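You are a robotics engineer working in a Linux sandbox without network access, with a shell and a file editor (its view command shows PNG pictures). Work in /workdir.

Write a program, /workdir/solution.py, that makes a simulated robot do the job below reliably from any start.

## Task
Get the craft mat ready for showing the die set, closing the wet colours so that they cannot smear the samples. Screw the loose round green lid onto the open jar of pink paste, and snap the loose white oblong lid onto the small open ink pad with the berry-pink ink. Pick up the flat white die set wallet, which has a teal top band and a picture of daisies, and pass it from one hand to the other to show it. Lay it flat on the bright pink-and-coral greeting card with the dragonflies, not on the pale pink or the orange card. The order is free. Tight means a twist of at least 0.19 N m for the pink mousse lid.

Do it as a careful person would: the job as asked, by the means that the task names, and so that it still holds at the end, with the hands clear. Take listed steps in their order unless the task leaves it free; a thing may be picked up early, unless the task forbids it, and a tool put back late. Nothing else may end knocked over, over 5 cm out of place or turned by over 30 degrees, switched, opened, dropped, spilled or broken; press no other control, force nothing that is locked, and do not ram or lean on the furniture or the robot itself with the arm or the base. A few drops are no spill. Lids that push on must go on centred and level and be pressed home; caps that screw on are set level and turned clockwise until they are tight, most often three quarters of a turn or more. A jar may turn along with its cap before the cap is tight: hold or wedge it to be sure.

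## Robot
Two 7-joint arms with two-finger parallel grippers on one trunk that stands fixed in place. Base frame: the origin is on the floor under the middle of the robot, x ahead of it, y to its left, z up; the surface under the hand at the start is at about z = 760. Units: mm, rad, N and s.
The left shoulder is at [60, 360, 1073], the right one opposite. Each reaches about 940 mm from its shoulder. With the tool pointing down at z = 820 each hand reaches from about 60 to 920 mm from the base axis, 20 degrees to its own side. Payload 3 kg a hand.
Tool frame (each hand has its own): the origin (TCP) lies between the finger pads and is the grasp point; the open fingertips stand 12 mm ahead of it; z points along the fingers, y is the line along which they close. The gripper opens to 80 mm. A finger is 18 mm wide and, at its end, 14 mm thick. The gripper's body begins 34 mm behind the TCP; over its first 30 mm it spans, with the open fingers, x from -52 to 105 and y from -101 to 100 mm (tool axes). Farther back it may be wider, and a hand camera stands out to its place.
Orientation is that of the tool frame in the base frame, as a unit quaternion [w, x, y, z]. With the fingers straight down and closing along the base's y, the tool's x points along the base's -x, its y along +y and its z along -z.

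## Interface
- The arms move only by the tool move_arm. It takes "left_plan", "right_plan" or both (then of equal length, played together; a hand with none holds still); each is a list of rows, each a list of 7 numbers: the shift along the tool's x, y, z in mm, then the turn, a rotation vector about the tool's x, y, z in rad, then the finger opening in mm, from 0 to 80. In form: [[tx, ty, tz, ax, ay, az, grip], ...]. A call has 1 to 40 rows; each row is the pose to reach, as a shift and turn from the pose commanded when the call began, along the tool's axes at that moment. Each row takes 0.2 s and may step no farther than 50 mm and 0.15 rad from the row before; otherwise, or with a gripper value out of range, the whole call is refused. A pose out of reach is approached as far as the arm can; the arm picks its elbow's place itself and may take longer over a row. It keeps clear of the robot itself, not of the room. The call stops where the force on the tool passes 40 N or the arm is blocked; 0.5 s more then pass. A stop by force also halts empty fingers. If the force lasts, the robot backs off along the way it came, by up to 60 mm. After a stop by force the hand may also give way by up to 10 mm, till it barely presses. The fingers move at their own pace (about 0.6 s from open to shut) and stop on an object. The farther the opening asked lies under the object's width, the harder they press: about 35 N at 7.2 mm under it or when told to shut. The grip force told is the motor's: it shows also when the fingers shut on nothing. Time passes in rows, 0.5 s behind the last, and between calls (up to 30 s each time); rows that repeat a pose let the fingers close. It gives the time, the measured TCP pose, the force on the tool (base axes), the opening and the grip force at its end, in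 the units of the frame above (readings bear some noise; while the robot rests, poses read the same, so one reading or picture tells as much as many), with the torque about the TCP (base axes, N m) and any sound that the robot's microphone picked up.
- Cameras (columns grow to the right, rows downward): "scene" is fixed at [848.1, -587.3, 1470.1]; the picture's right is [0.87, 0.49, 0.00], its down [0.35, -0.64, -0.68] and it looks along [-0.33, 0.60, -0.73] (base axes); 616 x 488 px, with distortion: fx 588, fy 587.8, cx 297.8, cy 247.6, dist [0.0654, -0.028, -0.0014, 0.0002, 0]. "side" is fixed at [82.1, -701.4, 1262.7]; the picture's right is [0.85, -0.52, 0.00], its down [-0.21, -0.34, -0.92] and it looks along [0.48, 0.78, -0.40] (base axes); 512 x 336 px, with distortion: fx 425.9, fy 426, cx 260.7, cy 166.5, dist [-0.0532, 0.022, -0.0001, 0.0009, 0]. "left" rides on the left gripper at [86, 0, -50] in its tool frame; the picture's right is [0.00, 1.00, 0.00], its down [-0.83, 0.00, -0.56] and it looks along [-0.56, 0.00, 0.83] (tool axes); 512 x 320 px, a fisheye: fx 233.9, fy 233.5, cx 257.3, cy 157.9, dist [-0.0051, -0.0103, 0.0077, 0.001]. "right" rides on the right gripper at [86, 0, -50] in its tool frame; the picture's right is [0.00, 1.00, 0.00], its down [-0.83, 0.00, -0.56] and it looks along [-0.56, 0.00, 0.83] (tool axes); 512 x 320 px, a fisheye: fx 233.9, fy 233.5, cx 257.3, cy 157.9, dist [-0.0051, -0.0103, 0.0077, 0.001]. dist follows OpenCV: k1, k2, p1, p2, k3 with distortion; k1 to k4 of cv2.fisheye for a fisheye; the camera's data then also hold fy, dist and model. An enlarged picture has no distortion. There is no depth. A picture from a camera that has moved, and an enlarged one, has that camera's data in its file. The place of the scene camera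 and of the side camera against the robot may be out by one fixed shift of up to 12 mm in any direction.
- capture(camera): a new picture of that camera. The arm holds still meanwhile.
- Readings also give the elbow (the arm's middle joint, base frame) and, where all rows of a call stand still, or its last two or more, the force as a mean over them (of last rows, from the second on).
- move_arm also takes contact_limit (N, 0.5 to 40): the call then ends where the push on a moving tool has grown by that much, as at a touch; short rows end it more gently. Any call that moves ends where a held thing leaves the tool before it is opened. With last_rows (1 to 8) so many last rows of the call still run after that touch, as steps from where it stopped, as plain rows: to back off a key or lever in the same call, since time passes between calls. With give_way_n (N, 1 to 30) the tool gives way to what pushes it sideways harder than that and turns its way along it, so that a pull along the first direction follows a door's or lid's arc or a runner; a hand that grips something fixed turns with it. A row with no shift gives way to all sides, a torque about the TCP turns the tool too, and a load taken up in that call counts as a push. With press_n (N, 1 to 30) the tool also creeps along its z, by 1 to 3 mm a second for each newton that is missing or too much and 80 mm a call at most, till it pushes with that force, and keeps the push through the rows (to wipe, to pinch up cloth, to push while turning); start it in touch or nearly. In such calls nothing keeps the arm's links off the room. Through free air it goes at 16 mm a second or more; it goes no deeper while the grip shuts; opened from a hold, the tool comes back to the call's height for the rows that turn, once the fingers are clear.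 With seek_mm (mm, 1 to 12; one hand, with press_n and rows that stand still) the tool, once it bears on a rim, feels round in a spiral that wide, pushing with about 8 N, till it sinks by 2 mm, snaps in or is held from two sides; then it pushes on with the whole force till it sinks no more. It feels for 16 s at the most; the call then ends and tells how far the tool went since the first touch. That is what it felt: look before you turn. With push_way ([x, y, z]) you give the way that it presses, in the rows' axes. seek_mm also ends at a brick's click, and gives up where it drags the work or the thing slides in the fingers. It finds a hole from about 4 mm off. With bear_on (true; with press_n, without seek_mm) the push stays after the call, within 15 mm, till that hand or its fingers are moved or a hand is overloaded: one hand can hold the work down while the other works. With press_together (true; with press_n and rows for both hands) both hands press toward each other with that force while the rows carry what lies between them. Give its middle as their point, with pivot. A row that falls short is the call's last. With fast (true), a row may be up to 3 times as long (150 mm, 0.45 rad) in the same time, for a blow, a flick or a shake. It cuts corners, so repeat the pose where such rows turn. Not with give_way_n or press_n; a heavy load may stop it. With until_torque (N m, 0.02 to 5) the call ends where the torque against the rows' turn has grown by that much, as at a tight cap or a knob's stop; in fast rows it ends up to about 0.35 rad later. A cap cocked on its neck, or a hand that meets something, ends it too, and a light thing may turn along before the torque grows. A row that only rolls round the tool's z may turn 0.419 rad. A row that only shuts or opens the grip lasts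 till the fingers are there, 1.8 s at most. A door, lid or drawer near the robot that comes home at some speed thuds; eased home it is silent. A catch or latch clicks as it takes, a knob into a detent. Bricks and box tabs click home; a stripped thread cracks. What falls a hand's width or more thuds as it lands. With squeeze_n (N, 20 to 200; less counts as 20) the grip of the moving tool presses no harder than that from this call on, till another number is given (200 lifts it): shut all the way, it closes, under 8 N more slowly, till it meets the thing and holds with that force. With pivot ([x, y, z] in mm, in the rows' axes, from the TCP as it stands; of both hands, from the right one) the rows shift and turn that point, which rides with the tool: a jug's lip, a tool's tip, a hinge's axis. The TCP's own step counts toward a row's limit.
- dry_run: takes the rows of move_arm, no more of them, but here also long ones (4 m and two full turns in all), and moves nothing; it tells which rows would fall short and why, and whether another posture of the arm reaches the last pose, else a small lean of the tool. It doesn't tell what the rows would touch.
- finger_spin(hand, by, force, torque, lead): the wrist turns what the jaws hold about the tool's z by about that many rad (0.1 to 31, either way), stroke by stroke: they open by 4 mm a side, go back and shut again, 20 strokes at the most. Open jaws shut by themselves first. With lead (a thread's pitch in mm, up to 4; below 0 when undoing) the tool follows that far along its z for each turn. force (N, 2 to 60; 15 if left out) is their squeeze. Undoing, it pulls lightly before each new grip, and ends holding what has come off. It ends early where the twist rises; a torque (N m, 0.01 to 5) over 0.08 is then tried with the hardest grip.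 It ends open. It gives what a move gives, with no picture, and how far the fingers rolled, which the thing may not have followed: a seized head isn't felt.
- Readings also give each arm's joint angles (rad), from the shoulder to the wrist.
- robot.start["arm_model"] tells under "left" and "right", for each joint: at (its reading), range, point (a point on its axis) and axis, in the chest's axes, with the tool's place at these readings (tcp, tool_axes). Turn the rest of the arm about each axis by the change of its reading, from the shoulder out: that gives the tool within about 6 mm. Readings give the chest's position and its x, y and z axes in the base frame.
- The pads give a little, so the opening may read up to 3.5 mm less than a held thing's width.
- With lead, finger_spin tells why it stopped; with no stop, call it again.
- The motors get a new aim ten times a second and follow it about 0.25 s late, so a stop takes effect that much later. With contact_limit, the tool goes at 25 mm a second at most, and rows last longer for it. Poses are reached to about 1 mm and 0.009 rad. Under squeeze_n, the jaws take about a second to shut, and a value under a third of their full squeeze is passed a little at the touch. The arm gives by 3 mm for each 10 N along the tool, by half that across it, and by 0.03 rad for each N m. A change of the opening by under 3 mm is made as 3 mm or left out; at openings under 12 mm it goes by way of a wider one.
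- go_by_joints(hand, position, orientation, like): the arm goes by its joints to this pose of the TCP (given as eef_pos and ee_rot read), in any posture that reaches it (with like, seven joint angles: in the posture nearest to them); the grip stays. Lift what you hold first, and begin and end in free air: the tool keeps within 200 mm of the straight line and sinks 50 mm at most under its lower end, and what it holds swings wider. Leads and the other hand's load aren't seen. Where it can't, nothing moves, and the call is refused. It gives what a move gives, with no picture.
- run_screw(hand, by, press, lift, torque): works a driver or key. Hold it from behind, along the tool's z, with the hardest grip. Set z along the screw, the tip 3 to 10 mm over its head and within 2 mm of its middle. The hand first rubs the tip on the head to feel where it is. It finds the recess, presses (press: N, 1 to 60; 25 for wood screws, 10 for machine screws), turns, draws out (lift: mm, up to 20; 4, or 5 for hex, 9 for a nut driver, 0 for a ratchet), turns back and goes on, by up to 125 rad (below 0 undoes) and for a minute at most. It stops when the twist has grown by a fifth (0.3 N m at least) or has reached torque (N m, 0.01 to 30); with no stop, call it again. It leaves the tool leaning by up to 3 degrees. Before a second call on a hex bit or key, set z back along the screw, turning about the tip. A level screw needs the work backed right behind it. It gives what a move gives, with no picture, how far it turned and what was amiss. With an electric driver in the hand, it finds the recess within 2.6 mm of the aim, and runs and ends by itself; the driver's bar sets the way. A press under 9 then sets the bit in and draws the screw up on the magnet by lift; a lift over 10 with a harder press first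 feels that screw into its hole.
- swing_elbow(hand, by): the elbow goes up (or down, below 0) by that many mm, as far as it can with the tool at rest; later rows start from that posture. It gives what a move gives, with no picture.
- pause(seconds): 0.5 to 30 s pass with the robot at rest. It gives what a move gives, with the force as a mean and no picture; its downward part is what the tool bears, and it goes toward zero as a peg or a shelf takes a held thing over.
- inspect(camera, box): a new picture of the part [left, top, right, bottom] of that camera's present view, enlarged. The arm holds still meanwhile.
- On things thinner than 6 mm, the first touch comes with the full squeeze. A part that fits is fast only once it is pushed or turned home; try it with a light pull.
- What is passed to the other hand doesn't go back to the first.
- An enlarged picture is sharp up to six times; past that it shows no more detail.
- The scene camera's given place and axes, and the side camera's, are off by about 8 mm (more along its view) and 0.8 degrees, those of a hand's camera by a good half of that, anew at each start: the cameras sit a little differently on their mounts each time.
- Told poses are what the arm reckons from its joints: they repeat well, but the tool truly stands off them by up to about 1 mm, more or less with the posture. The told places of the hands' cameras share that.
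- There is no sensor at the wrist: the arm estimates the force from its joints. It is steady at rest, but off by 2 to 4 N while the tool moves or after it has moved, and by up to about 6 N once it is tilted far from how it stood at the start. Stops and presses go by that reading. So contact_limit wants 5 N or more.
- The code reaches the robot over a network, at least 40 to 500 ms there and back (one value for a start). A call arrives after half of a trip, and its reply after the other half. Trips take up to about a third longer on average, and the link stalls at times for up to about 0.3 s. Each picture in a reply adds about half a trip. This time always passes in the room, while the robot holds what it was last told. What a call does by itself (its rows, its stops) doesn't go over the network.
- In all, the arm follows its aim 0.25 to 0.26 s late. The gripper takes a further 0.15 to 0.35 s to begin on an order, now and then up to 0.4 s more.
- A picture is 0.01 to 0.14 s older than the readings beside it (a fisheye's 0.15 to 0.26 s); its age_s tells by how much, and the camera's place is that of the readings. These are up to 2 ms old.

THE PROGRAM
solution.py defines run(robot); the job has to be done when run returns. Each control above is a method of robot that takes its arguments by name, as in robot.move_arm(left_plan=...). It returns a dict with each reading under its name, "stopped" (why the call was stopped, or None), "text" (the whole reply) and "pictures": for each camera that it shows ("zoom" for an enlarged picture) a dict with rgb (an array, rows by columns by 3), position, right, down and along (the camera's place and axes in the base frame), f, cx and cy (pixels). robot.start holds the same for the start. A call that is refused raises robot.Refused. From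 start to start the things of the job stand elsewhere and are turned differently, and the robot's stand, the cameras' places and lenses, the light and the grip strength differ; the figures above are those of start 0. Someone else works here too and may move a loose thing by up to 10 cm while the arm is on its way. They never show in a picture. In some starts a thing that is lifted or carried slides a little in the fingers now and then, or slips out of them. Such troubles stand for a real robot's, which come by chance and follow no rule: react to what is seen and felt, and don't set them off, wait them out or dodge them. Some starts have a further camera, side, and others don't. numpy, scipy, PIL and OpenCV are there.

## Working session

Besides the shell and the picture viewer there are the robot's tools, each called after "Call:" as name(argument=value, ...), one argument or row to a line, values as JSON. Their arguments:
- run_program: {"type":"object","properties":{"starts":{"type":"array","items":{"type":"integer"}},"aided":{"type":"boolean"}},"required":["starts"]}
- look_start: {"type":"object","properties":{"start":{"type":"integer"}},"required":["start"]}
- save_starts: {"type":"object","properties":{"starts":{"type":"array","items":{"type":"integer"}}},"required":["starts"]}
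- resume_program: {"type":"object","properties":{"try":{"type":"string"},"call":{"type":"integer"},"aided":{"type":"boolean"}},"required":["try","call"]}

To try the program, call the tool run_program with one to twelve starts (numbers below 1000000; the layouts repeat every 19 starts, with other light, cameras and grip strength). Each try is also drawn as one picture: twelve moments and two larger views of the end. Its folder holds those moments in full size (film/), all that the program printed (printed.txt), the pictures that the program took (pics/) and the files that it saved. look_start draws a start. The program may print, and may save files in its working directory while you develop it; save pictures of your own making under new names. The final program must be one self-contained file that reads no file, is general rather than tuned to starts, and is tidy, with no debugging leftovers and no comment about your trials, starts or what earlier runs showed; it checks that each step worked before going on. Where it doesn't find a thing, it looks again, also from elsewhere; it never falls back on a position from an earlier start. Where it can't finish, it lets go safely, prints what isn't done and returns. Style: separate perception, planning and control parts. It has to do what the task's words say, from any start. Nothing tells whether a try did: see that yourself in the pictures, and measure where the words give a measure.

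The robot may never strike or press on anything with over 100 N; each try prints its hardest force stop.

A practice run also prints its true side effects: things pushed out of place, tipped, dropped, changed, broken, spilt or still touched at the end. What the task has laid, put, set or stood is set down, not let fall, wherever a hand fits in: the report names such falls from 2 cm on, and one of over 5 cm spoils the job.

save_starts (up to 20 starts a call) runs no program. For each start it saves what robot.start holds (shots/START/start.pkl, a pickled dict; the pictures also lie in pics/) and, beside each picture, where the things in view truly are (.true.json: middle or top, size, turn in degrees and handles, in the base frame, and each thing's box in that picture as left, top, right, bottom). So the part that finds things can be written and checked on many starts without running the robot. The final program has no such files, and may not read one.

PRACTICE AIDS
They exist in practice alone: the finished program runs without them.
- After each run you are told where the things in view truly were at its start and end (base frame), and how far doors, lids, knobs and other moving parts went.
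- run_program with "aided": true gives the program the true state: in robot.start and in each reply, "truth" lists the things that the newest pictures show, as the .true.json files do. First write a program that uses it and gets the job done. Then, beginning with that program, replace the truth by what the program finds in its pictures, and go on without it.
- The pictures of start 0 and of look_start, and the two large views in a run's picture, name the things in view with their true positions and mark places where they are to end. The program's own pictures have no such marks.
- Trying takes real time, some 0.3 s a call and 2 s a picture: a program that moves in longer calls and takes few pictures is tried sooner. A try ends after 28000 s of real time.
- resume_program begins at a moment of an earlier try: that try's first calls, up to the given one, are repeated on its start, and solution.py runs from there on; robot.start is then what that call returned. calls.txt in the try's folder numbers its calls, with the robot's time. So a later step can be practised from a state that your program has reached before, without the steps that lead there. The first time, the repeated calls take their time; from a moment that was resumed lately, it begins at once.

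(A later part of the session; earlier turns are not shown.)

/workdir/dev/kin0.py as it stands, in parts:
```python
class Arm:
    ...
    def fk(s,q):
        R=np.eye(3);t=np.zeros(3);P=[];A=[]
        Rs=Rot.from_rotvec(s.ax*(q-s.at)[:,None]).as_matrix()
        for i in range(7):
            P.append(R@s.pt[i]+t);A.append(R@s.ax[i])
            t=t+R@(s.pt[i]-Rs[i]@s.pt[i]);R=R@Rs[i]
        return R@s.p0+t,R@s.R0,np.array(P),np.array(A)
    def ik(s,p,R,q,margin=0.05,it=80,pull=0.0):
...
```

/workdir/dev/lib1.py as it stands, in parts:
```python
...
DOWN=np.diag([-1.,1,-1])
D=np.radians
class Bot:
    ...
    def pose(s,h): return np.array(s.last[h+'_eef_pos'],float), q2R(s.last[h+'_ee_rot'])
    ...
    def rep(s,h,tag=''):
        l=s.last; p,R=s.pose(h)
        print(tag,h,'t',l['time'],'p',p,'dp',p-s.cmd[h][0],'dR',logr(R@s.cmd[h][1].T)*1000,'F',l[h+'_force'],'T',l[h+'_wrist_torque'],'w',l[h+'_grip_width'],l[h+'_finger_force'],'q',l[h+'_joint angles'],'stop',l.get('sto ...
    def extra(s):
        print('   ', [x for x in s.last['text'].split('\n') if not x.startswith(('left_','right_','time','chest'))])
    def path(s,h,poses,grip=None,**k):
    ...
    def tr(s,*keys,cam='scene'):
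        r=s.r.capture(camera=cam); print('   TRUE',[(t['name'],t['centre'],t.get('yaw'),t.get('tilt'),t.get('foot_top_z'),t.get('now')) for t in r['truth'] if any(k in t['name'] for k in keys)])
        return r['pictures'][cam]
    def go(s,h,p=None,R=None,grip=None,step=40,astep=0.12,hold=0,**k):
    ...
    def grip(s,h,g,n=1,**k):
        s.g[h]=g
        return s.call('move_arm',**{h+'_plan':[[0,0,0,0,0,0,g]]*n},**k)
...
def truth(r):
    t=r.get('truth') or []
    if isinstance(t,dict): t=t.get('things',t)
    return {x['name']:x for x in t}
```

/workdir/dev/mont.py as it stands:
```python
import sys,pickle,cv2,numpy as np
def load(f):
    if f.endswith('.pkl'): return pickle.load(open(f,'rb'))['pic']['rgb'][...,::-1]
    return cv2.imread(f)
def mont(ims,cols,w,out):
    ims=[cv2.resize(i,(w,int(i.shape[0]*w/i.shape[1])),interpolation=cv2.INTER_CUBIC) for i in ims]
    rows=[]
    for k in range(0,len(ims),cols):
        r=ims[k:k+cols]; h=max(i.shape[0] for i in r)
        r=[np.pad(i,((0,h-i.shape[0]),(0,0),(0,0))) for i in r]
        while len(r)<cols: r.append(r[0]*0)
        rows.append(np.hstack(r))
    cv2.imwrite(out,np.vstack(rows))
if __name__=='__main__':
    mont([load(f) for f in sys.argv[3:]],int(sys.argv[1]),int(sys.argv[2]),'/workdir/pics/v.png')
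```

```bash
cd /workdir/runs/005_start0; grep -v ^zoom printed.txt | cut -c1-260; python3 ../../dev/mont.py 4 430 b_scene.pkl b_side.pkl c_scene.pkl c_side.pkl d_scene.pkl e.pkl g_scene.pkl g_side.pkl i_scene.pkl j_scene.pkl k_scene.pkl k_side.pkl l_scene.pkl m_scene.pkl a.pkl f.pkl
```

```text
 right t 5.6 p [329.8 -60.4 979.8] dp [-0.2 -0.4 -0.2] dR [-0.48 -6.1  -5.17] F [-4.1, -1.8, -1.8] T [0.52, 0.07, -0.29] w 80.0 0.0 q [0.675, -0.227, -0.239, 2.901, 1.888, 1.182, -1.15] stop None 
 right t 7.2 p [291.1   9.9 871.4] dp [-0.9 -0.1  0.4] dR [ 0.82 -4.58 -3.88] F [-3.2, -2.5, 0.5] T [0.36, 0.01, -0.2] w 80.0 0.0 q [0.791, 0.236, -0.101, 2.779, 2.246, 1.346, -1.459] stop None 
 right t 10.8 p [291.5  69.8 870.5] dp [-0.5 -0.2 -0.5] dR [-0.48 -3.05 -2.59] F [-4.4, -3.9, -1.5] T [0.49, 0.03, -0.45] w 80.0 0.0 q [0.85, 0.293, -0.019, 2.656, 2.377, 1.269, -1.436] stop None 
   TRUE [('die set wallet', [362.0, 130.0, 848.0], -90.0, 0, [847.0, 848.0], None), ('die wallet cover', [362.0, 130.0, 850.0], None, None, None, -0.0)]
closed right t 15.3 p [291.6  69.8 870.7] dp [-0.4 -0.2 -0.3] dR [ 2.34 -4.57 -3.88] F [-4.3, -4.2, -1.4] T [0.58, 0.03, -0.43] w 2.3 34.7 q [0.85, 0.293, -0.019, 2.656, 2.377, 1.272, -1.436] stop None 
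closed right t 16.3 p [291.6  69.8 870.6] dp [-0.4 -0.2 -0.4] dR [ 2.34 -4.57 -3.88] F [-4.3, -4.1, -1.3] T [0.6, 0.01, -0.42] w 2.3 35.2 q [0.85, 0.295, -0.019, 2.656, 2.377, 1.272, -1.438] stop None 
   TRUE [('die set wallet', [363.0, 132.0, 859.0], -90.0, 9, [847.0, 872.0], None), ('die wallet cover', [363.0, 133.0, 861.0], None, None, None, -0.0)]
 right t 19.7 p [291.7  69.6 950.1] dp [-0.3 -0.4  0.1] dR [-2.   -1.76 -4.11] F [-3.1, -2.4, -3.6] T [0.66, 0.23, -0.2] w 2.3 35.0 q [0.855, 0.017, 0.005, 2.717, 2.344, 1.107, -1.283] stop None 
 right t 22.1 p [430.1 -30.6 959.9] dp [ 0.1 -0.6 -0.1] dR [ 2.83 -4.24  4.24] F [-5.1, -1.8, -1.3] T [0.24, 0.29, -0.3] w 2.3 35.3 q [0.644, 0.199, -0.297, 2.571, 1.916, 1.496, -1.197] stop None 
   TRUE [('die set wallet', [501.0, 34.0, 958.0], -90.0, 0, [958.0, 959.0], None), ('die wallet cover', [501.0, 34.0, 960.0], None, None, None, -0.0)]
 left t 26.0 p [ 500.   199.3 1150.4] dp [ 0.  -0.7  0.4] dR [4. 0. 2.] F [0.3, -0.8, 0.0] T [0.31, -0.02, 0.23] w 80.0 0.0 q [0.244, -0.286, 0.096, 2.175, 0.024, 1.253, 0.33] stop None 
 left t 30.2 p [500.4 200.9 960.8] dp [0.4 0.9 0.8] dR [-0.   -5.66 -2.83] F [3.7, -2.1, 0.2] T [0.05, -0.25, -0.2] w 80.0 0.0 q [0.236, 0.304, -0.36, 2.416, 1.515, 1.712, -1.147] stop None 
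 left t 33.7 p [499.8  95.1 960. ] dp [-0.2  0.1  0. ] dR [ 1.41 -4.24 -1.41] F [4.1, -0.7, -1.3] T [-0.22, -0.37, -0.3] w 80.0 0.1 q [0.398, 0.298, -0.26, 2.416, 1.735, 1.574, -1.131] stop None 
closed left t 35.3 p [500.2  95.1 960.1] dp [0.2 0.1 0.1] dR [ 1.41 -4.24 -1.41] F [3.2, -1.8, -1.1] T [0.0, -0.4, -0.11] w 2.6 35.3 q [0.398, 0.298, -0.26, 2.416, 1.737, 1.574, -1.129] stop None 
 right t 35.3 p [429.9 -30.4 960. ] dp [-0.1 -0.4  0. ] dR [ 2.83 -4.24  4.24] F [-6.2, -3.1, -2.0] T [0.52, 0.24, -0.47] w 2.3 35.1 q [0.642, 0.199, -0.295, 2.571, 1.918, 1.496, -1.199] stop None 
   TRUE [('die set wallet', [501.0, 34.0, 959.0], -90.0, 0, [958.0, 960.0], None), ('die wallet cover', [501.0, 34.0, 961.0], None, None, None, -0.0)]
 right t 40.3 p [ 429.1 -130.1  960.2] dp [-0.9 -0.1  0.2] dR [ 1.41 -2.83 -0.  ] F [-5.0, -3.0, -2.8] T [0.59, 0.32, -0.39] w 80.0 0.2 q [0.489, 0.162, -0.421, 2.639, 1.662, 1.609, -1.215] stop None 
 left t 40.3 p [500.1  95.1 960.3] dp [0.1 0.1 0.3] dR [ 1.41 -1.41 -1.41] F [2.9, -2.0, -0.9] T [-0.14, -0.31, -0.17] w 2.6 34.8 q [0.398, 0.298, -0.258, 2.414, 1.737, 1.574, -1.129] stop None 
   TRUE [('die set wallet', [501.0, 34.0, 959.0], -90.0, 0, [958.0, 960.0], None), ('die wallet cover', [501.0, 34.0, 961.0], None, None, None, -0.0)]
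 right t 45.7 p [ 450.  -250.8 1049.9] dp [ 0.  -0.8 -0.1] dR [2. 0. 0.] F [-0.6, 0.3, 0.1] T [-0.13, 0.05, 0.03] w 80.0 0.1 q [0.176, -0.412, 0.093, 2.553, 0.045, 0.998, 0.236] stop None 
 left t 48.1 p [643.1 135.5 918.4] dp [ 0.31 -0.17  0.65] dR [ 1.39 -1.83  3.13] F [1.1, -1.1, -0.8] T [0.14, -0.23, 0.14] w 2.6 34.8 q [0.494, 0.438, -0.332, 2.021, 1.398, 1.025, -0.709] stop None 
 left t 50.0 p [642.8 135.6 859. ] dp [ 0.01 -0.07  0.25] dR [-0.36 -2.8   1.3 ] F [1.8, -1.1, 0.0] T [0.28, -0.23, 0.27] w 2.6 35.1 q [0.492, 0.565, -0.326, 1.99, 1.491, 1.03, -0.815] stop None 
   TRUE [('die set wallet', [648.0, 88.0, 821.0], -85.0, 37, [775.0, 867.0], None), ('die wallet cover', [648.0, 87.0, 823.0], None, None, None, -0.0)]
open left t 54.8 p [642.9 135.8 858.7] dp [ 0.11  0.13 -0.05] dR [-0.36 -2.8   1.3 ] F [1.7, -1.0, -0.3] T [0.21, -0.3, 0.22] w 80.0 0.1 q [0.492, 0.565, -0.326, 1.99, 1.491, 1.028, -0.815] stop None 
   TRUE [('die set wallet', [648.0, 95.0, 801.0], -85.0, 23, [769.0, 833.0], None), ('die wallet cover', [648.0, 94.0, 803.0], None, None, None, -0.0)]
contact [-0.   40.   -4.57]
low left t 61.0 p [642.8 135.3 814.3] dp [-0.05  0.35  0.41] dR [-0.6  -5.34  1.14] F [-0.4, -1.0, 0.2] T [0.18, -0.25, 0.43] w 80.0 0.0 q [0.672, 0.637, -0.396, 1.953, 1.222, 0.749, -0.548] stop None 
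   TRUE [('die set wallet', [648.0, 91.0, 780.0], -85.0, 6, [770.0, 791.0], None), ('die wallet cover', [648.0, 91.0, 782.0], None, None, None, -0.0)]
   TRUE [('die set wallet', [648.0, 90.0, 773.0], -85.0, 3, [769.0, 777.0], None), ('die wallet cover', [648.0, 90.0, 775.0], None, None, None, -0.0)]
out left t 67.3 p [640.4 165.4 814.3] dp [0.16 0.57 0.41] dR [-0.6  -5.34  1.14] F [0.4, -0.8, 0.8] T [0.27, -0.23, 0.26] w 80.0 0.1 q [0.658, 0.623, -0.431, 1.986, 1.23, 0.777, -0.599] stop None 
   TRUE [('die set wallet', [648.0, 90.0, 773.0], -85.0, 3, [769.0, 777.0], None), ('die wallet cover', [648.0, 90.0, 775.0], None, None, None, -0.0)]
   TRUE [('die set wallet', [648.0, 90.0, 773.0], -85.0, 3, [769.0, 777.0], None), ('die wallet cover', [648.0, 90.0, 775.0], None, None, None, -0.0)]
```

View /workdir/pics/v.png

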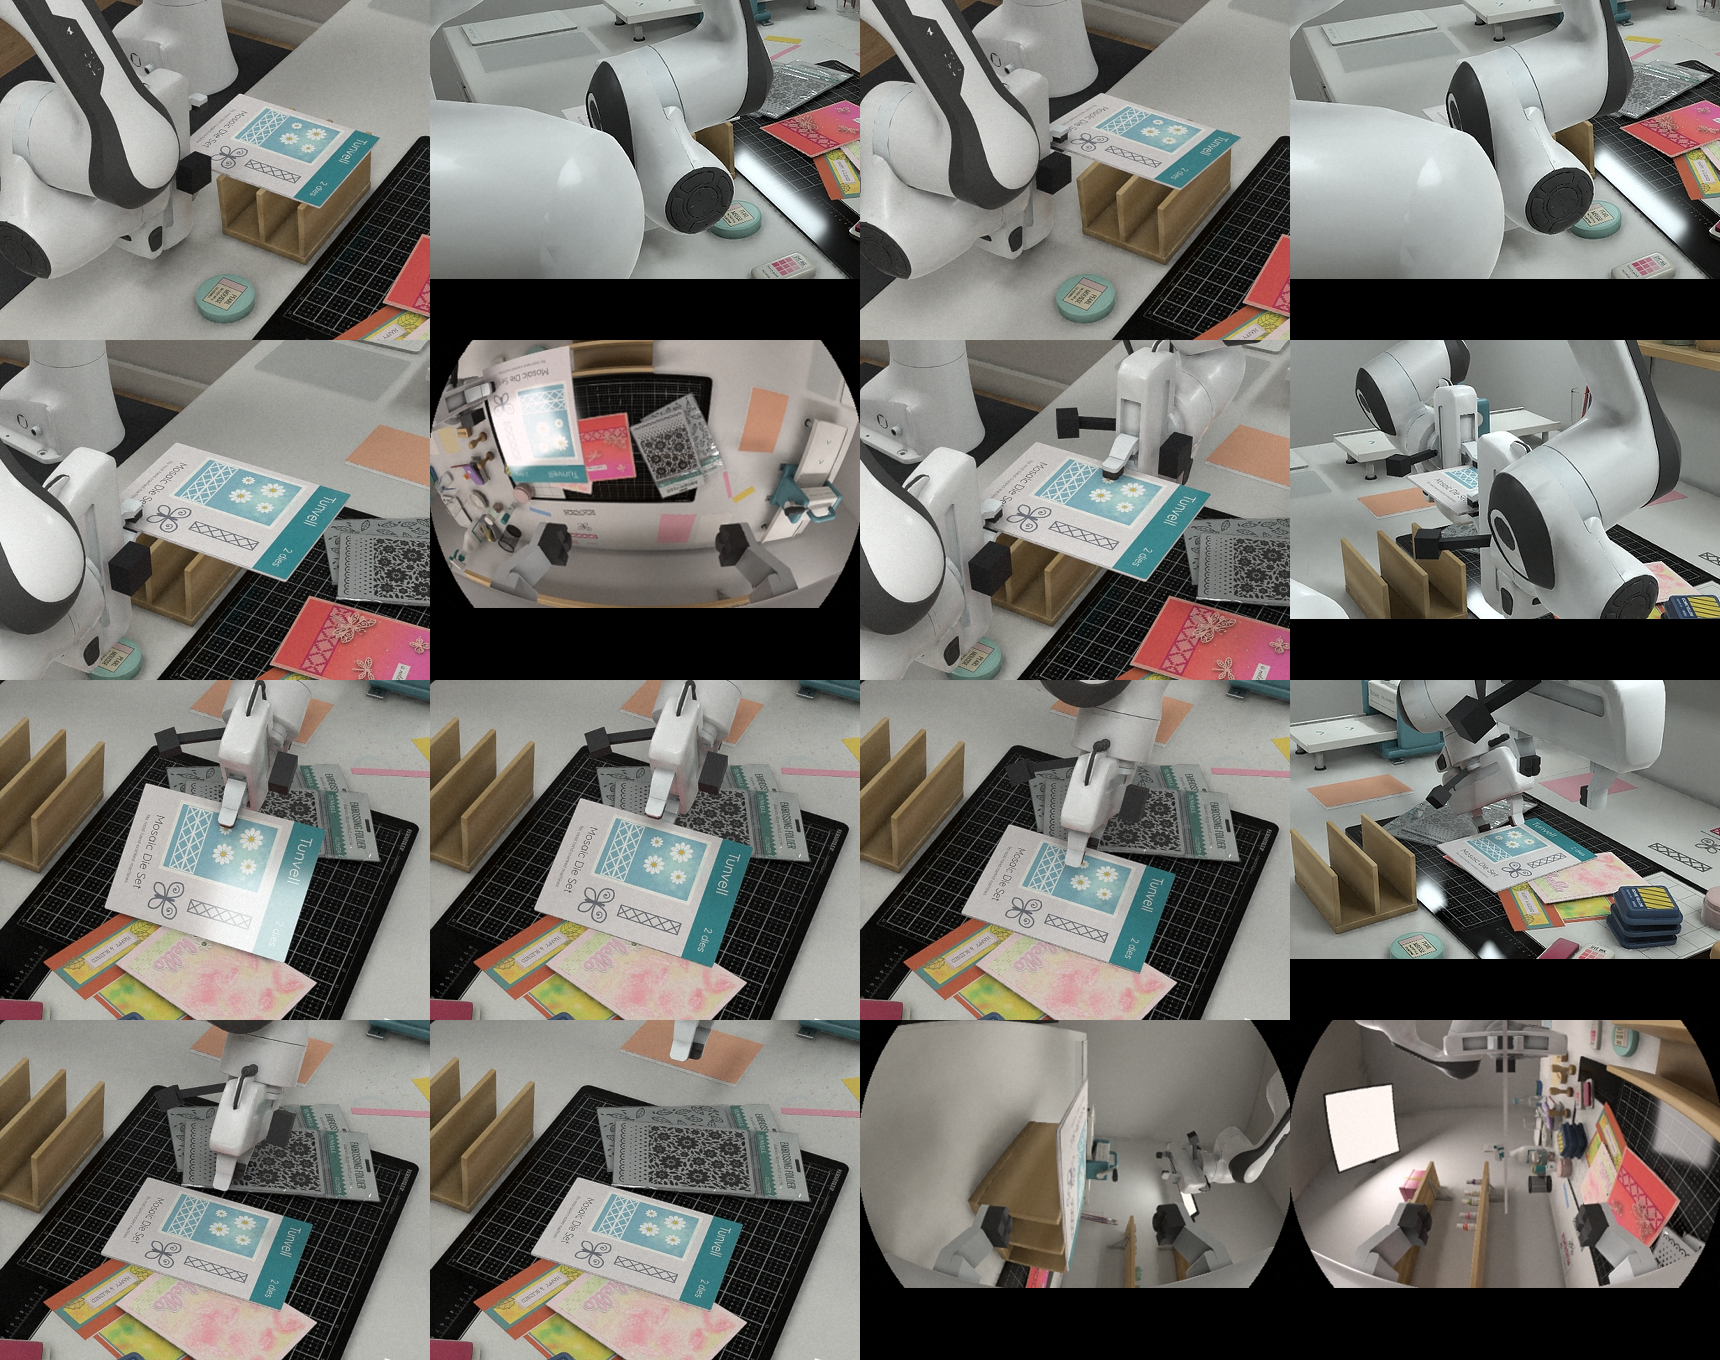

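```bash
cd /workdir && cat > dev/t2.py <<'E'
exec(open('dev/lib0.py').read()); exec(open('dev/kin0.py').read())
st=pickle.load(open('shots/0/start.pkl','rb'))
a=Arm(st,'right')
def lean(A,f):
    e=np.array([np.cos(A),np.sin(A),0]);up=np.array([0,0,1.]);z=e*np.sin(f)-up*np.cos(f);x=e*np.cos(f)+up*np.sin(f)
    return np.column_stack([x,np.cross(z,x),z])
for P in ([786,-202],[819,-81],[853,-82],[889,-105],[930,-60]):
  for f in (0,10,15,20,25,30,35,40):
    q=np.array([0.3,0.9,0,1.3,0,0.9,-2.6]); out=[]
    for A in range(-90,70,10):
        qq=a.ik(np.array([*P,806.]),lean(D(A),D(f)),[0.3,0.9,0,1.3,0,0.9,max(-3.5,0.3-np.pi-D(A))],margin=0.08)
        out.append('  . ' if qq is None else '%4d'%np.linalg.norm(a.fk(qq)[2][4]-a.pt[0]))
    print(P,f,' '.join(out))
print('           ',' '.join('%4d'%A for A in range(-90,70,10)))
E
python3 dev/t2.py
cat > dev/e5.py <<'E'
import os
def lean(A,f):
    e=np.array([np.cos(A),np.sin(A),0]);up=np.array([0,0,1.]);z=e*np.sin(f)-up*np.cos(f);x=e*np.cos(f)+up*np.sin(f)
    return np.column_stack([x,np.cross(z,x),z])
def run(robot):
    b=Bot(robot); h='right'; k=int(os.getcwd().split('start')[-1])
    T=truth(robot.start); pad=np.array(T['pink dye ink pad']['centre']); off=pad-[539,-157,773]; jar=np.array(T['pink mousse jar']['centre'])
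    def get(name,dflt):
        for cam in (h,'scene'):
            t=truth(robot.capture(camera=cam))
            if name in t: return np.array(t[name]['centre']),t[name]['yaw']
        print('not seen',name); return np.array(dflt),-90
    b.go('left',off+[450,400,1050],DOWN)
    ds,dl,dy=[(1.5,0,0),(-1.5,0,0),(2.5,0,0),(-2.5,0,0),(0,1.5,0),(0,2.5,0),(0,4,0),(4,0,0),(0,0,2),(0,0,4),(0,0,7),(2,2,2)][k%12]
    jo=[(0,0),(1.5,0),(-1.5,0),(0,1.5),(2.5,0),(-2.5,0),(0,2.5),(3.5,0),(0,3.5),(-3.5,0),(5,0),(0,0)][k%12]
    print('OFFS',ds,dl,dy,'jar',jo)
    Ra=lean(D(-90),0)
    b.go(h,off+[400,-170,900],Ra); c,yaw=get('pink dye pad lid',off+[400,-170,766]); print('padlid',c-off,yaw); Ra=lean(D(yaw),0)
    b.go(h,[*c[:2],790],Ra); b.go(h,[*c[:2],774.5],step=10); b.grip(h,0); b.go(h,[*c[:2],860]); b.rep(h,'lifted')
    Rb=lean(D(-66+dy),0); P=pad+Rb[:,0]*(-ds)+Rb[:,1]*dl
    b.go(h,[*P[:2],860],Rb); b.go(h,[*P[:2],803]); b.go(h,[*P[:2],780],step=2,contact_limit=6); b.rep(h,'touch')
    b.grip(h,0,n=10,press_n=25); b.rep(h,'press'); b.extra(); b.grip(h,80); b.go(h,[*P[:2],900]); b.cmd[h]=(b.pose(h)[0],Rb)
    b.tr('pink dye',cam=h)
    f=D(25)
    b.go(h,off+[400,-80,920],lean(D(-40),f)); c,yaw=get('pink mousse lid',off+[400,-50,767]); print('lid',c-off)
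    R=lean(D(45),f); b.go(h,[*c[:2],900],R); b.rep(h); b.go(h,[*c[:2],795]); b.go(h,[*c[:2],776.5],step=8); b.rep(h); b.grip(h,0); b.go(h,[*c[:2],900]); b.rep(h,'lifted')
    A0=D(40); A1=D(-15)
    home=np.array([*(jar[:2]+jo),0.])
    b.go(h,home+[0,0,880],lean(A0,f)); b.tr('mousse'); b.go(h,home+[0,0,828]); b.rep(h); b.go(h,home+[0,0,800],step=2,contact_limit=6); b.rep(h,'touch'); b.tr('mousse',cam=h)
    z=b.pose(h)[0][2]
    for s in range(9):
        press=10 if s==0 else 30
        p0=b.cmd[h][0]; Tz=[]
        for j in range(4):
            R0=b.cmd[h][1]; pw=[float(x) for x in R0.T@[0,0,-1]]
            poses=[(p0+(np.r_[home[:2],p0[2]]-p0)*t,lean(A0+(A1-A0)*t,f)) for t in ((2*j+1)/8,(2*j+2)/8)]
            r=b.path(h,poses,press_n=press,push_way=pw); Tz.append(r['right_wrist_torque'][2])
        b.rep(h,f'stroke{s} {np.mean(Tz):.2f}'); b.tr('mousse',cam=h)
        c=b.pose(h)[0]
        b.grip(h,80); b.go(h,b.cmd[h][0]+[0,0,30]); b.cmd[h]=(np.r_[b.cmd[h][0][:2],b.pose(h)[0][2]],b.cmd[h][1])
        if s==8: break
        b.go(h,[*c[:2],z+10],lean(A0,f)); b.go(h,[*c[:2],z-1.5]); b.grip(h,0)
    b.go(h,home+[-50,0,920])
E
cat dev/lib1.py dev/kin0.py dev/e5.py > solution.py
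```

```text
[786, -202] 0  657  657  657  657  657  657  657  657  657  657  657  657  657  657  660  665
[786, -202] 10  666  660  654  648  643  638  634  630  627  626  625  625  626  629  635  646
[786, -202] 15  671  662  653  645  637  630  623  618  614  612  611  611  613  617  625  638
[786, -202] 20  677  665  653  642  632  622  614  607  603  599  598  599  601  606  616  631
[786, -202] 25  683  668  654  640  627  616  606  598  592  589  587  588  590  596  608  625
[786, -202] 30  689  672  655  639  624  611  600  591  584  580  578  579  581  589  602  621
[786, -202] 35  696  676  657  638  622  607  595  585  577  573  571  572  575  583  598   . 
[786, -202] 40  703  681  659  639  620  604  591  580  572  568  567  567  570  579  595   . 
[819, -81] 0   .    .    .    .    .    .    .    .    .    .    .    .    .    .    .    . 
[819, -81] 10   .    .    .   718  712  707  702  698  695  692  691  690  691  692  695  702
[819, -81] 15   .    .    .   716  708  700  693  687  682  679  676  676  676  678  683  692
[819, -81] 20   .    .    .   715  704  694  685  677  671  666  664  663  664  666  672  683
[819, -81] 25   .    .    .   715  701  689  678  668  661  656  653  652  653  655  663  676
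[819, -81] 30   .    .    .   715  699  684  672  661  653  647  643  642  643  646  655  670
[819, -81] 35   .    .    .   716  697  681  667  655  646  640  636  635  636  639  649  665
[819, -81] 40   .    .    .   717  697  678  663  650  640  634  631  630  631  634  645   . 
[853, -82] 0   .    .    .    .    .    .    .    .    .    .    .    .    .    .    .    . 
[853, -82] 10   .    .    .    .    .    .    .    .    .    .    .    .    .    .    .    . 
[853, -82] 15   .    .    .    .    .    .    .   718  713  710  708  707  708  710  715   . 
[853, -82] 20   .    .    .    .    .    .   715  708  702  697  695  694  695  698  704   . 
[853, -82] 25   .    .    .    .    .   719  708  699  692  687  684  683  684  687  695   . 
[853, -82] 30   .    .    .    .    .   714  701  691  683  677  674  673  675  678  687   . 
[853, -82] 35   .    .    .    .    .   710  696  685  676  670  667  666  667  671  681   . 
[853, -82] 40   .    .    .    .    .   707  692  679  670  664  661  660  662  666  677   . 
[889, -105] 0   .    .    .    .    .    .    .    .    .    .    .    .    .    .    .    . 
[889, -105] 10   .    .    .    .    .    .    .    .    .    .    .    .    .    .    .    . 
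[889, -105] 15   .    .    .    .    .    .    .    .    .    .    .    .    .    .    .    . 
[889, -105] 20   .    .    .    .    .    .    .    .    .    .    .    .    .    .    .    . 
[889, -105] 25   .    .    .    .    .    .    .    .   717  712  710  709  711  715   .    . 
[889, -105] 30   .    .    .    .    .    .    .   715  708  703  700  700  702  706   .    . 
[889, -105] 35   .    .    .    .    .    .    .   709  701  695  693  692  694  699   .    . 
[889, -105] 40   .    .    .    .    .    .   714  703  695  690  687  687  688  694   .    . 
[930, -60] 0   .    .    .    .    .    .    .    .    .    .    .    .    .    .    .    . 
[930, -60] 10   .    .    .    .    .    .    .    .    .    .    .    .    .    .    .    . 
[930, -60] 15   .    .    .    .    .    .    .    .    .    .    .    .    .    .    .    . 
[930, -60] 20   .    .    .    .    .    .    .    .    .    .    .    .    .    .    .    . 
[930, -60] 25   .    .    .    .    .    .    .    .    .    .    .    .    .    .    .    . 
[930, -60] 30   .    .    .    .    .    .    .    .    .    .    .    .    .    .    .    . 
[930, -60] 35   .    .    .    .    .    .    .    .    .    .    .    .    .    .    .    . 
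[930, -60] 40   .    .    .    .    .    .    .    .    .    .    .    .    .    .    .    . 
             -90  -80  -70  -60  -50  -40  -30  -20  -10    0   10   20   30   40   50   60
```

Call:
run_program(
  starts=[0,1,2,3,4,5,6,7,8,9,10,11],
  aided=true,
)

```text
start 0: the program ran to its end; ended at 168 s after 114 calls; force stops 0; side effects: none; picture: runs/006_start0/film.png
truly, at the start (base frame, mm): pink mousse jar middle [786.0, -202.0, 784.0], turned 152.0 degrees; pink dye ink pad middle [539.0, -157.0, 773.0], turned -66.0 degrees; die set wallet middle [362.0, 130.0, 848.0], turned -90.0 degrees; dragonfly greeting card middle [646.0, 99.0, 769.0], turned -85.0 degrees; yellow blending tool middle [510.0, -305.0, 796.0], turned -90.0 degrees; pink blending tool middle [580.0, -305.0, 796.0], turned -90.0 degrees; coral dye pad lid middle [556.0, -194.0, 778.0], turned -66.0 degrees; coral dye ink pad middle [556.0, -194.0, 773.0], turned -66.0 degrees; wooden stamp middle [485.0, -405.0, 772.0], turned -82.0 degrees; pink dye pad lid middle [400.0, -170.0, 766.0], turned -90.0 degrees; wooden stamp middle [550.0, -390.0, 772.0], turned -96.0 degrees; white blending tool middle [650.0, -302.0, 796.0], turned -90.0 degrees; dragonfly greeting card front middle [646.0, 99.0, 771.0], turned to -0.0 degrees (shut 0.0, open 178.0); yellow pigment pad lid middle [669.0, -168.0, 815.0], turned -119.0 degrees; yellow pigment ink pad middle [669.0, -168.0, 809.0], turned -119.0 degrees; red pigment pad lid middle [670.0, -166.0, 797.0], turned -114.0 degrees
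truly, at the end (base frame, mm): pink mousse jar middle [790.0, -200.0, 784.0], turned 49.0 degrees; pink dye ink pad middle [540.0, -155.0, 773.0], turned -66.0 degrees; die set wallet middle [362.0, 130.0, 848.0], turned -90.0 degrees; dragonfly greeting card middle [646.0, 99.0, 769.0], turned -85.0 degrees; yellow pigment pad lid middle [669.0, -168.0, 815.0], turned -119.0 degrees; pink mousse lid middle [790.0, -200.0, 800.0], turned 139.0 degrees; yellow pigment ink pad middle [669.0, -168.0, 809.0], turned -119.0 degrees; red pigment pad lid middle [670.0, -166.0, 797.0], turned -114.0 degrees; red pigment ink pad middle [670.0, -166.0, 791.0], turned -114.0 degrees; green pigment pad lid middle [668.0, -163.0, 779.0], turned -112.0 degrees; green pigment ink pad middle [668.0, -163.0, 773.0], turned -112.0 degrees; white blending tool middle [650.0, -302.0, 796.0], turned -90.0 degrees; glue stick middle [865.0, -295.0, 808.0], turned -90.0 degrees; punch lever middle [699.0, -390.0, 807.0], turned to -0.0 degrees (shut 0.0, open 15.0); pink blending tool middle [580.0, -305.0, 796.0], turned -90.0 degrees; coral dye pad lid middle [556.0, -194.0, 778.0], turned -66.0 degrees
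truly, parts that move: dragonfly greeting card front turns from 0 (shut) to 178 (open) degrees: -0 at the start, -0 to -0 on the way, -0 at the end; orange card flap turns from 0 (shut) to 178 (open) degrees: -0 at the start, -0 to -0 on the way, -0 at the end; die wallet cover turns from 0 (shut) to 178 (open) degrees: -0 at the start, -0 to -0 on the way, -0 at the end; punch lever turns from 0 (shut) to 15 (open) degrees: -0 at the start, -0 to -0 on the way, -0 at the end
.23, 0.826, -0.037, 1.634, -0.581, 0.323, -2.149] stop None 
   TRUE [('pink mousse jar', [788.0, -203.0, 784.0], 101.0, 0, [766.0, 802.0], None), ('pink mousse lid', [788.0, -203.0, 802.0], 108.0, 0, [795.0, 808.0], None)]
stroke3 -0.01 right t 93.8 p [ 790.8 -203.7  814.7] dp [ 4.8 -1.7 -1.9] dR [ -9.95 -18.07  -0.74] F [3.9, -4.8, 27.0] T [-0.41, -0.09, 0.05] w 66.7 33.7 q [0.234, 0.831, -0.038, 1.628, -0.586, 0.326, -2.142] stop None 
   TRUE [('pink mousse jar', [790.0, -203.0, 784.0], 99.0, 0, [766.0, 802.0], None), ('pink mousse lid', [790.0, -203.0, 801.0], 51.0, 0, [794.0, 808.0], None)]
stroke4 0.09 right t 107.5 p [ 790.4 -203.7  816.3] dp [ 4.4 -1.7 -0.3] dR [ -9.13 -20.15   3.62] F [3.6, -7.0, 29.5] T [-0.1, 0.12, 0.11] w 66.7 34.2 q [0.232, 0.826, -0.037, 1.634, -0.59, 0.323, -2.143] stop None 
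   TRUE [('pink mousse jar', [786.0, -203.0, 784.0], 98.0, 0, [766.0, 802.0], None), ('pink mousse lid', [786.0, -203.0, 801.0], -3.0, 0, [794.0, 808.0], None)]
stroke5 0.10 right t 121.0 p [ 790.5 -204.5  813.5] dp [ 4.5 -2.5 -3.1] dR [  3.46 -24.23   0.19] F [4.4, -7.7, 29.7] T [0.22, 0.29, -0.04] w 67.3 34.7 q [0.227, 0.831, -0.037, 1.635, -0.585, 0.307, -2.142] stop None 
   TRUE [('pink mousse jar', [787.0, -203.0, 784.0], 96.0, 0, [766.0, 802.0], None), ('pink mousse lid', [787.0, -203.0, 800.0], -55.0, 0, [794.0, 807.0], None)]
stroke6 0.03 right t 134.8 p [ 790.5 -202.7  815.8] dp [ 4.5 -0.7 -0.8] dR [-12.32 -26.08   5.04] F [5.0, -2.5, 28.4] T [-0.62, 0.06, 0.0] w 66.4 34.4 q [0.239, 0.829, -0.044, 1.632, -0.599, 0.319, -2.133] stop None 
   TRUE [('pink mousse jar', [791.0, -203.0, 784.0], 92.0, 0, [766.0, 802.0], None), ('pink mousse lid', [791.0, -203.0, 800.0], -111.0, 0, [793.0, 807.0], None)]
stroke7 0.04 right t 148.3 p [ 790.4 -201.8  816.1] dp [ 4.4  0.2 -0.5] dR [ -1.21 -23.16   3.46] F [5.3, -6.4, 25.1] T [0.11, -0.15, 0.15] w 65.8 35.4 q [0.23, 0.827, -0.033, 1.634, -0.592, 0.316, -2.138] stop None 
   TRUE [('pink mousse jar', [791.0, -202.0, 784.0], 89.0, 0, [766.0, 802.0], None), ('pink mousse lid', [791.0, -202.0, 800.0], -166.0, 0, [793.0, 806.0], None)]
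stroke8 0.22 right t 162.2 p [ 788.6 -200.5  814.7] dp [ 2.6  1.5 -1.9] dR [  2.71 -21.72  14.38] F [1.5, -0.6, 28.8] T [0.01, 0.13, 0.25] w 66.1 35.1 q [0.225, 0.826, -0.026, 1.641, -0.592, 0.307, -2.149] stop None 
   TRUE [('pink mousse jar', [790.0, -200.0, 784.0], 49.0, 0, [766.0, 802.0], None), ('pink mousse lid', [790.0, -200.0, 799.0], 139.0, 0, [793.0, 806.0], None)]

start 1: the program ran to its end; ended at 151 s after 114 calls; force stops 0; side effects: none; picture: runs/006_start1/film.png
truly, at the start (base frame, mm): pink mousse jar middle [831.0, -167.0, 784.0], turned 65.0 degrees; pink dye ink pad middle [589.0, -107.0, 773.0], turned -66.0 degrees; die set wallet middle [412.0, 180.0, 848.0], turned -90.0 degrees; dragonfly greeting card middle [696.0, 149.0, 769.0], turned -85.0 degrees; die wallet cover middle [412.0, 180.0, 850.0], turned to -0.0 degrees (shut 0.0, open 178.0); wooden card rack middle [440.0, 180.0, 803.0], turned -90.0 degrees; blue cleaning cloth middle [358.0, -692.0, 761.0], its own corners [[251.0, -595.0, 761.0], [259.0, -793.0, 761.0], [458.0, -785.0, 761.0], [450.0, -588.0, 761.0]], 100% lying open; white card blank front middle [585.0, -660.0, 764.0], turned to 2.4 degrees (shut 0.0, open 178.0); white card blank middle [585.0, -660.0, 760.0], turned -92.0 degrees; dragonfly greeting card front middle [696.0, 149.0, 771.0], turned to -0.0 degrees (shut 0.0, open 178.0); flower folder flap middle [689.0, 304.0, 774.0], turned to -0.0 degrees (shut 0.0, open 178.0); flower embossing folder middle [689.0, 304.0, 772.0], turned -68.0 degrees; leaf folder flap middle [657.0, 339.0, 769.0], turned to -0.0 degrees (shut 0.0, open 178.0); glass craft mat middle [695.0, 97.0, 763.0], turned -90.0 degrees; orange card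 flap middle [635.0, 25.0, 768.0], turned to -0.0 degrees (shut 0.0, open 178.0); pink mousse lid middle [450.0, 0.0, 767.0], turned -90.0 degrees
truly, at the end (base frame, mm): pink mousse jar middle [838.0, -162.0, 784.0], turned -42.0 degrees; pink dye ink pad middle [591.0, -107.0, 773.0], turned -66.0 degrees; die set wallet middle [412.0, 180.0, 848.0], turned -90.0 degrees; dragonfly greeting card middle [696.0, 149.0, 769.0], turned -85.0 degrees; yellow pigment pad lid middle [719.0, -118.0, 815.0], turned -119.0 degrees; pink mousse lid middle [838.0, -162.0, 800.0], turned 137.0 degrees; yellow pigment ink pad middle [719.0, -118.0, 809.0], turned -119.0 degrees; red pigment pad lid middle [720.0, -116.0, 797.0], turned -114.0 degrees; red pigment ink pad middle [720.0, -116.0, 791.0], turned -114.0 degrees; green pigment pad lid middle [718.0, -113.0, 779.0], turned -112.0 degrees; green pigment ink pad middle [718.0, -113.0, 773.0], turned -112.0 degrees; white blending tool middle [700.0, -252.0, 796.0], turned -90.0 degrees; glue stick middle [915.0, -245.0, 808.0], turned -90.0 degrees; punch lever middle [749.0, -340.0, 807.0], turned to -0.0 degrees (shut 0.0, open 15.0); pink blending tool middle [630.0, -255.0, 796.0], turned -90.0 degrees; coral dye pad lid middle [606.0, -144.0, 778.0], turned -66.0 degrees
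truly, parts that move: die wallet cover turns from 0 (shut) to 178 (open) degrees: -0 at the start, -0 to -0 on the way, -0 at the end; white card blank front turns from 0 (shut) to 178 (open) degrees: 2.4 at the start, 2.4 to 2.4 on the way, 2.4 at the end; dragonfly greeting card front turns from 0 (shut) to 178 (open) degrees: -0 at the start, -0 to -0 on the way, -0 at the end; flower folder flap turns from 0 (shut) to 178 (open) degrees: -0 at the start, -0 to -0 on the way, -0 at the end; leaf folder flap turns from 0 (shut) to 178 (open) degrees: -0 at the start, -0 to -0 on the way, -0 at the end; orange card flap turns from 0 (shut) to 178 (open) degrees: -0 at the start, -0 to -0 on the way, -0 at the end; peach card blank front turns from 0 (shut) to 178 (open) degrees: 2.4 at the start, 2.4 to 2.4 on the way, 2.4 at the end; punch lever turns from 0 (shut) to 15 (open) degrees: -0 at the start, -0 to -0 on the way, -0 at the end
.06] w 65.9 45.2 q [0.185, 0.983, 0.091, 1.337, -0.609, 0.483, -2.166] stop None 
   TRUE [('pink mousse jar', [836.0, -166.0, 784.0], 56.0, 0, [766.0, 802.0], None), ('pink mousse lid', [835.0, -166.0, 801.0], 102.0, 0, [794.0, 808.0], None)]
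stroke3 0.03 right t 82.3 p [ 835.9 -164.3  817.1] dp [ 3.4  2.7 -0.4] dR [  2.35 -17.73  -0.15] F [1.6, -0.6, 29.6] T [-0.24, 0.2, 0.03] w 65.9 44.9 q [0.192, 0.983, 0.084, 1.333, -0.606, 0.49, -2.162] stop None 
   TRUE [('pink mousse jar', [836.0, -166.0, 784.0], 53.0, 0, [766.0, 802.0], None), ('pink mousse lid', [836.0, -166.0, 801.0], 47.0, 0, [794.0, 808.0], None)]
stroke4 0.01 right t 94.8 p [ 835.7 -162.8  817.5] dp [3.2 4.2 0. ] dR [  6.05 -16.25   2.59] F [0.1, -0.5, 29.3] T [0.14, 0.19, 0.08] w 66.2 44.7 q [0.19, 0.983, 0.087, 1.335, -0.597, 0.487, -2.171] stop None 
   TRUE [('pink mousse jar', [836.0, -164.0, 784.0], 51.0, 0, [766.0, 802.0], None), ('pink mousse lid', [836.0, -164.0, 800.0], -9.0, 0, [794.0, 807.0], None)]
stroke5 -0.04 right t 107.3 p [ 835.1 -160.4  817.9] dp [2.6 6.6 0.4] dR [  0.12 -21.37   7.7 ] F [6.1, 6.1, 28.4] T [-0.22, 0.16, -0.02] w 65.5 41.1 q [0.201, 0.981, 0.079, 1.339, -0.602, 0.483, -2.166] stop None 
   TRUE [('pink mousse jar', [838.0, -163.0, 784.0], 49.0, 0, [766.0, 802.0], None), ('pink mousse lid', [838.0, -163.0, 800.0], -60.0, 0, [793.0, 807.0], None)]
stroke6 -0.01 right t 120.0 p [ 834.9 -159.9  817. ] dp [ 2.4  7.1 -0.5] dR [  8.43 -18.08   9.56] F [1.8, 6.1, 27.4] T [0.04, 0.05, -0.02] w 65.9 45.3 q [0.195, 0.983, 0.084, 1.337, -0.593, 0.483, -2.175] stop None 
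   TRUE [('pink mousse jar', [838.0, -162.0, 784.0], 47.0, 0, [766.0, 802.0], None), ('pink mousse lid', [838.0, -162.0, 800.0], -112.0, 0, [793.0, 806.0], None)]
stroke7 0.09 right t 132.5 p [ 835.7 -165.   818.2] dp [3.2 2.  0.7] dR [  1.63 -21.57  10.07] F [4.1, 0.0, 30.5] T [-0.3, 0.17, 0.22] w 64.8 44.9 q [0.195, 0.977, 0.077, 1.344, -0.599, 0.476, -2.176] stop None 
   TRUE [('pink mousse jar', [839.0, -167.0, 784.0], 13.0, 0, [766.0, 802.0], None), ('pink mousse lid', [839.0, -167.0, 799.0], -167.0, 0, [792.0, 806.0], None)]
stroke8 0.19 right t 146.4 p [ 834.8 -164.8  817.6] dp [2.3 2.2 0.1] dR [  6.36 -22.19   7.06] F [2.0, -1.3, 29.7] T [-0.09, 0.27, 0.22] w 65.5 44.3 q [0.194, 0.977, 0.079, 1.347, -0.593, 0.473, -2.176] stop None 
   TRUE [('pink mousse jar', [837.0, -166.0, 784.0], -41.0, 0, [766.0, 802.0], None), ('pink mousse lid', [837.0, -166.0, 799.0], 138.0, 0, [793.0, 806.0], None)]

start 2: the program ran to its end; ended at 159 s after 114 calls; force stops 0; side effects: none; picture: runs/006_start2/film.png
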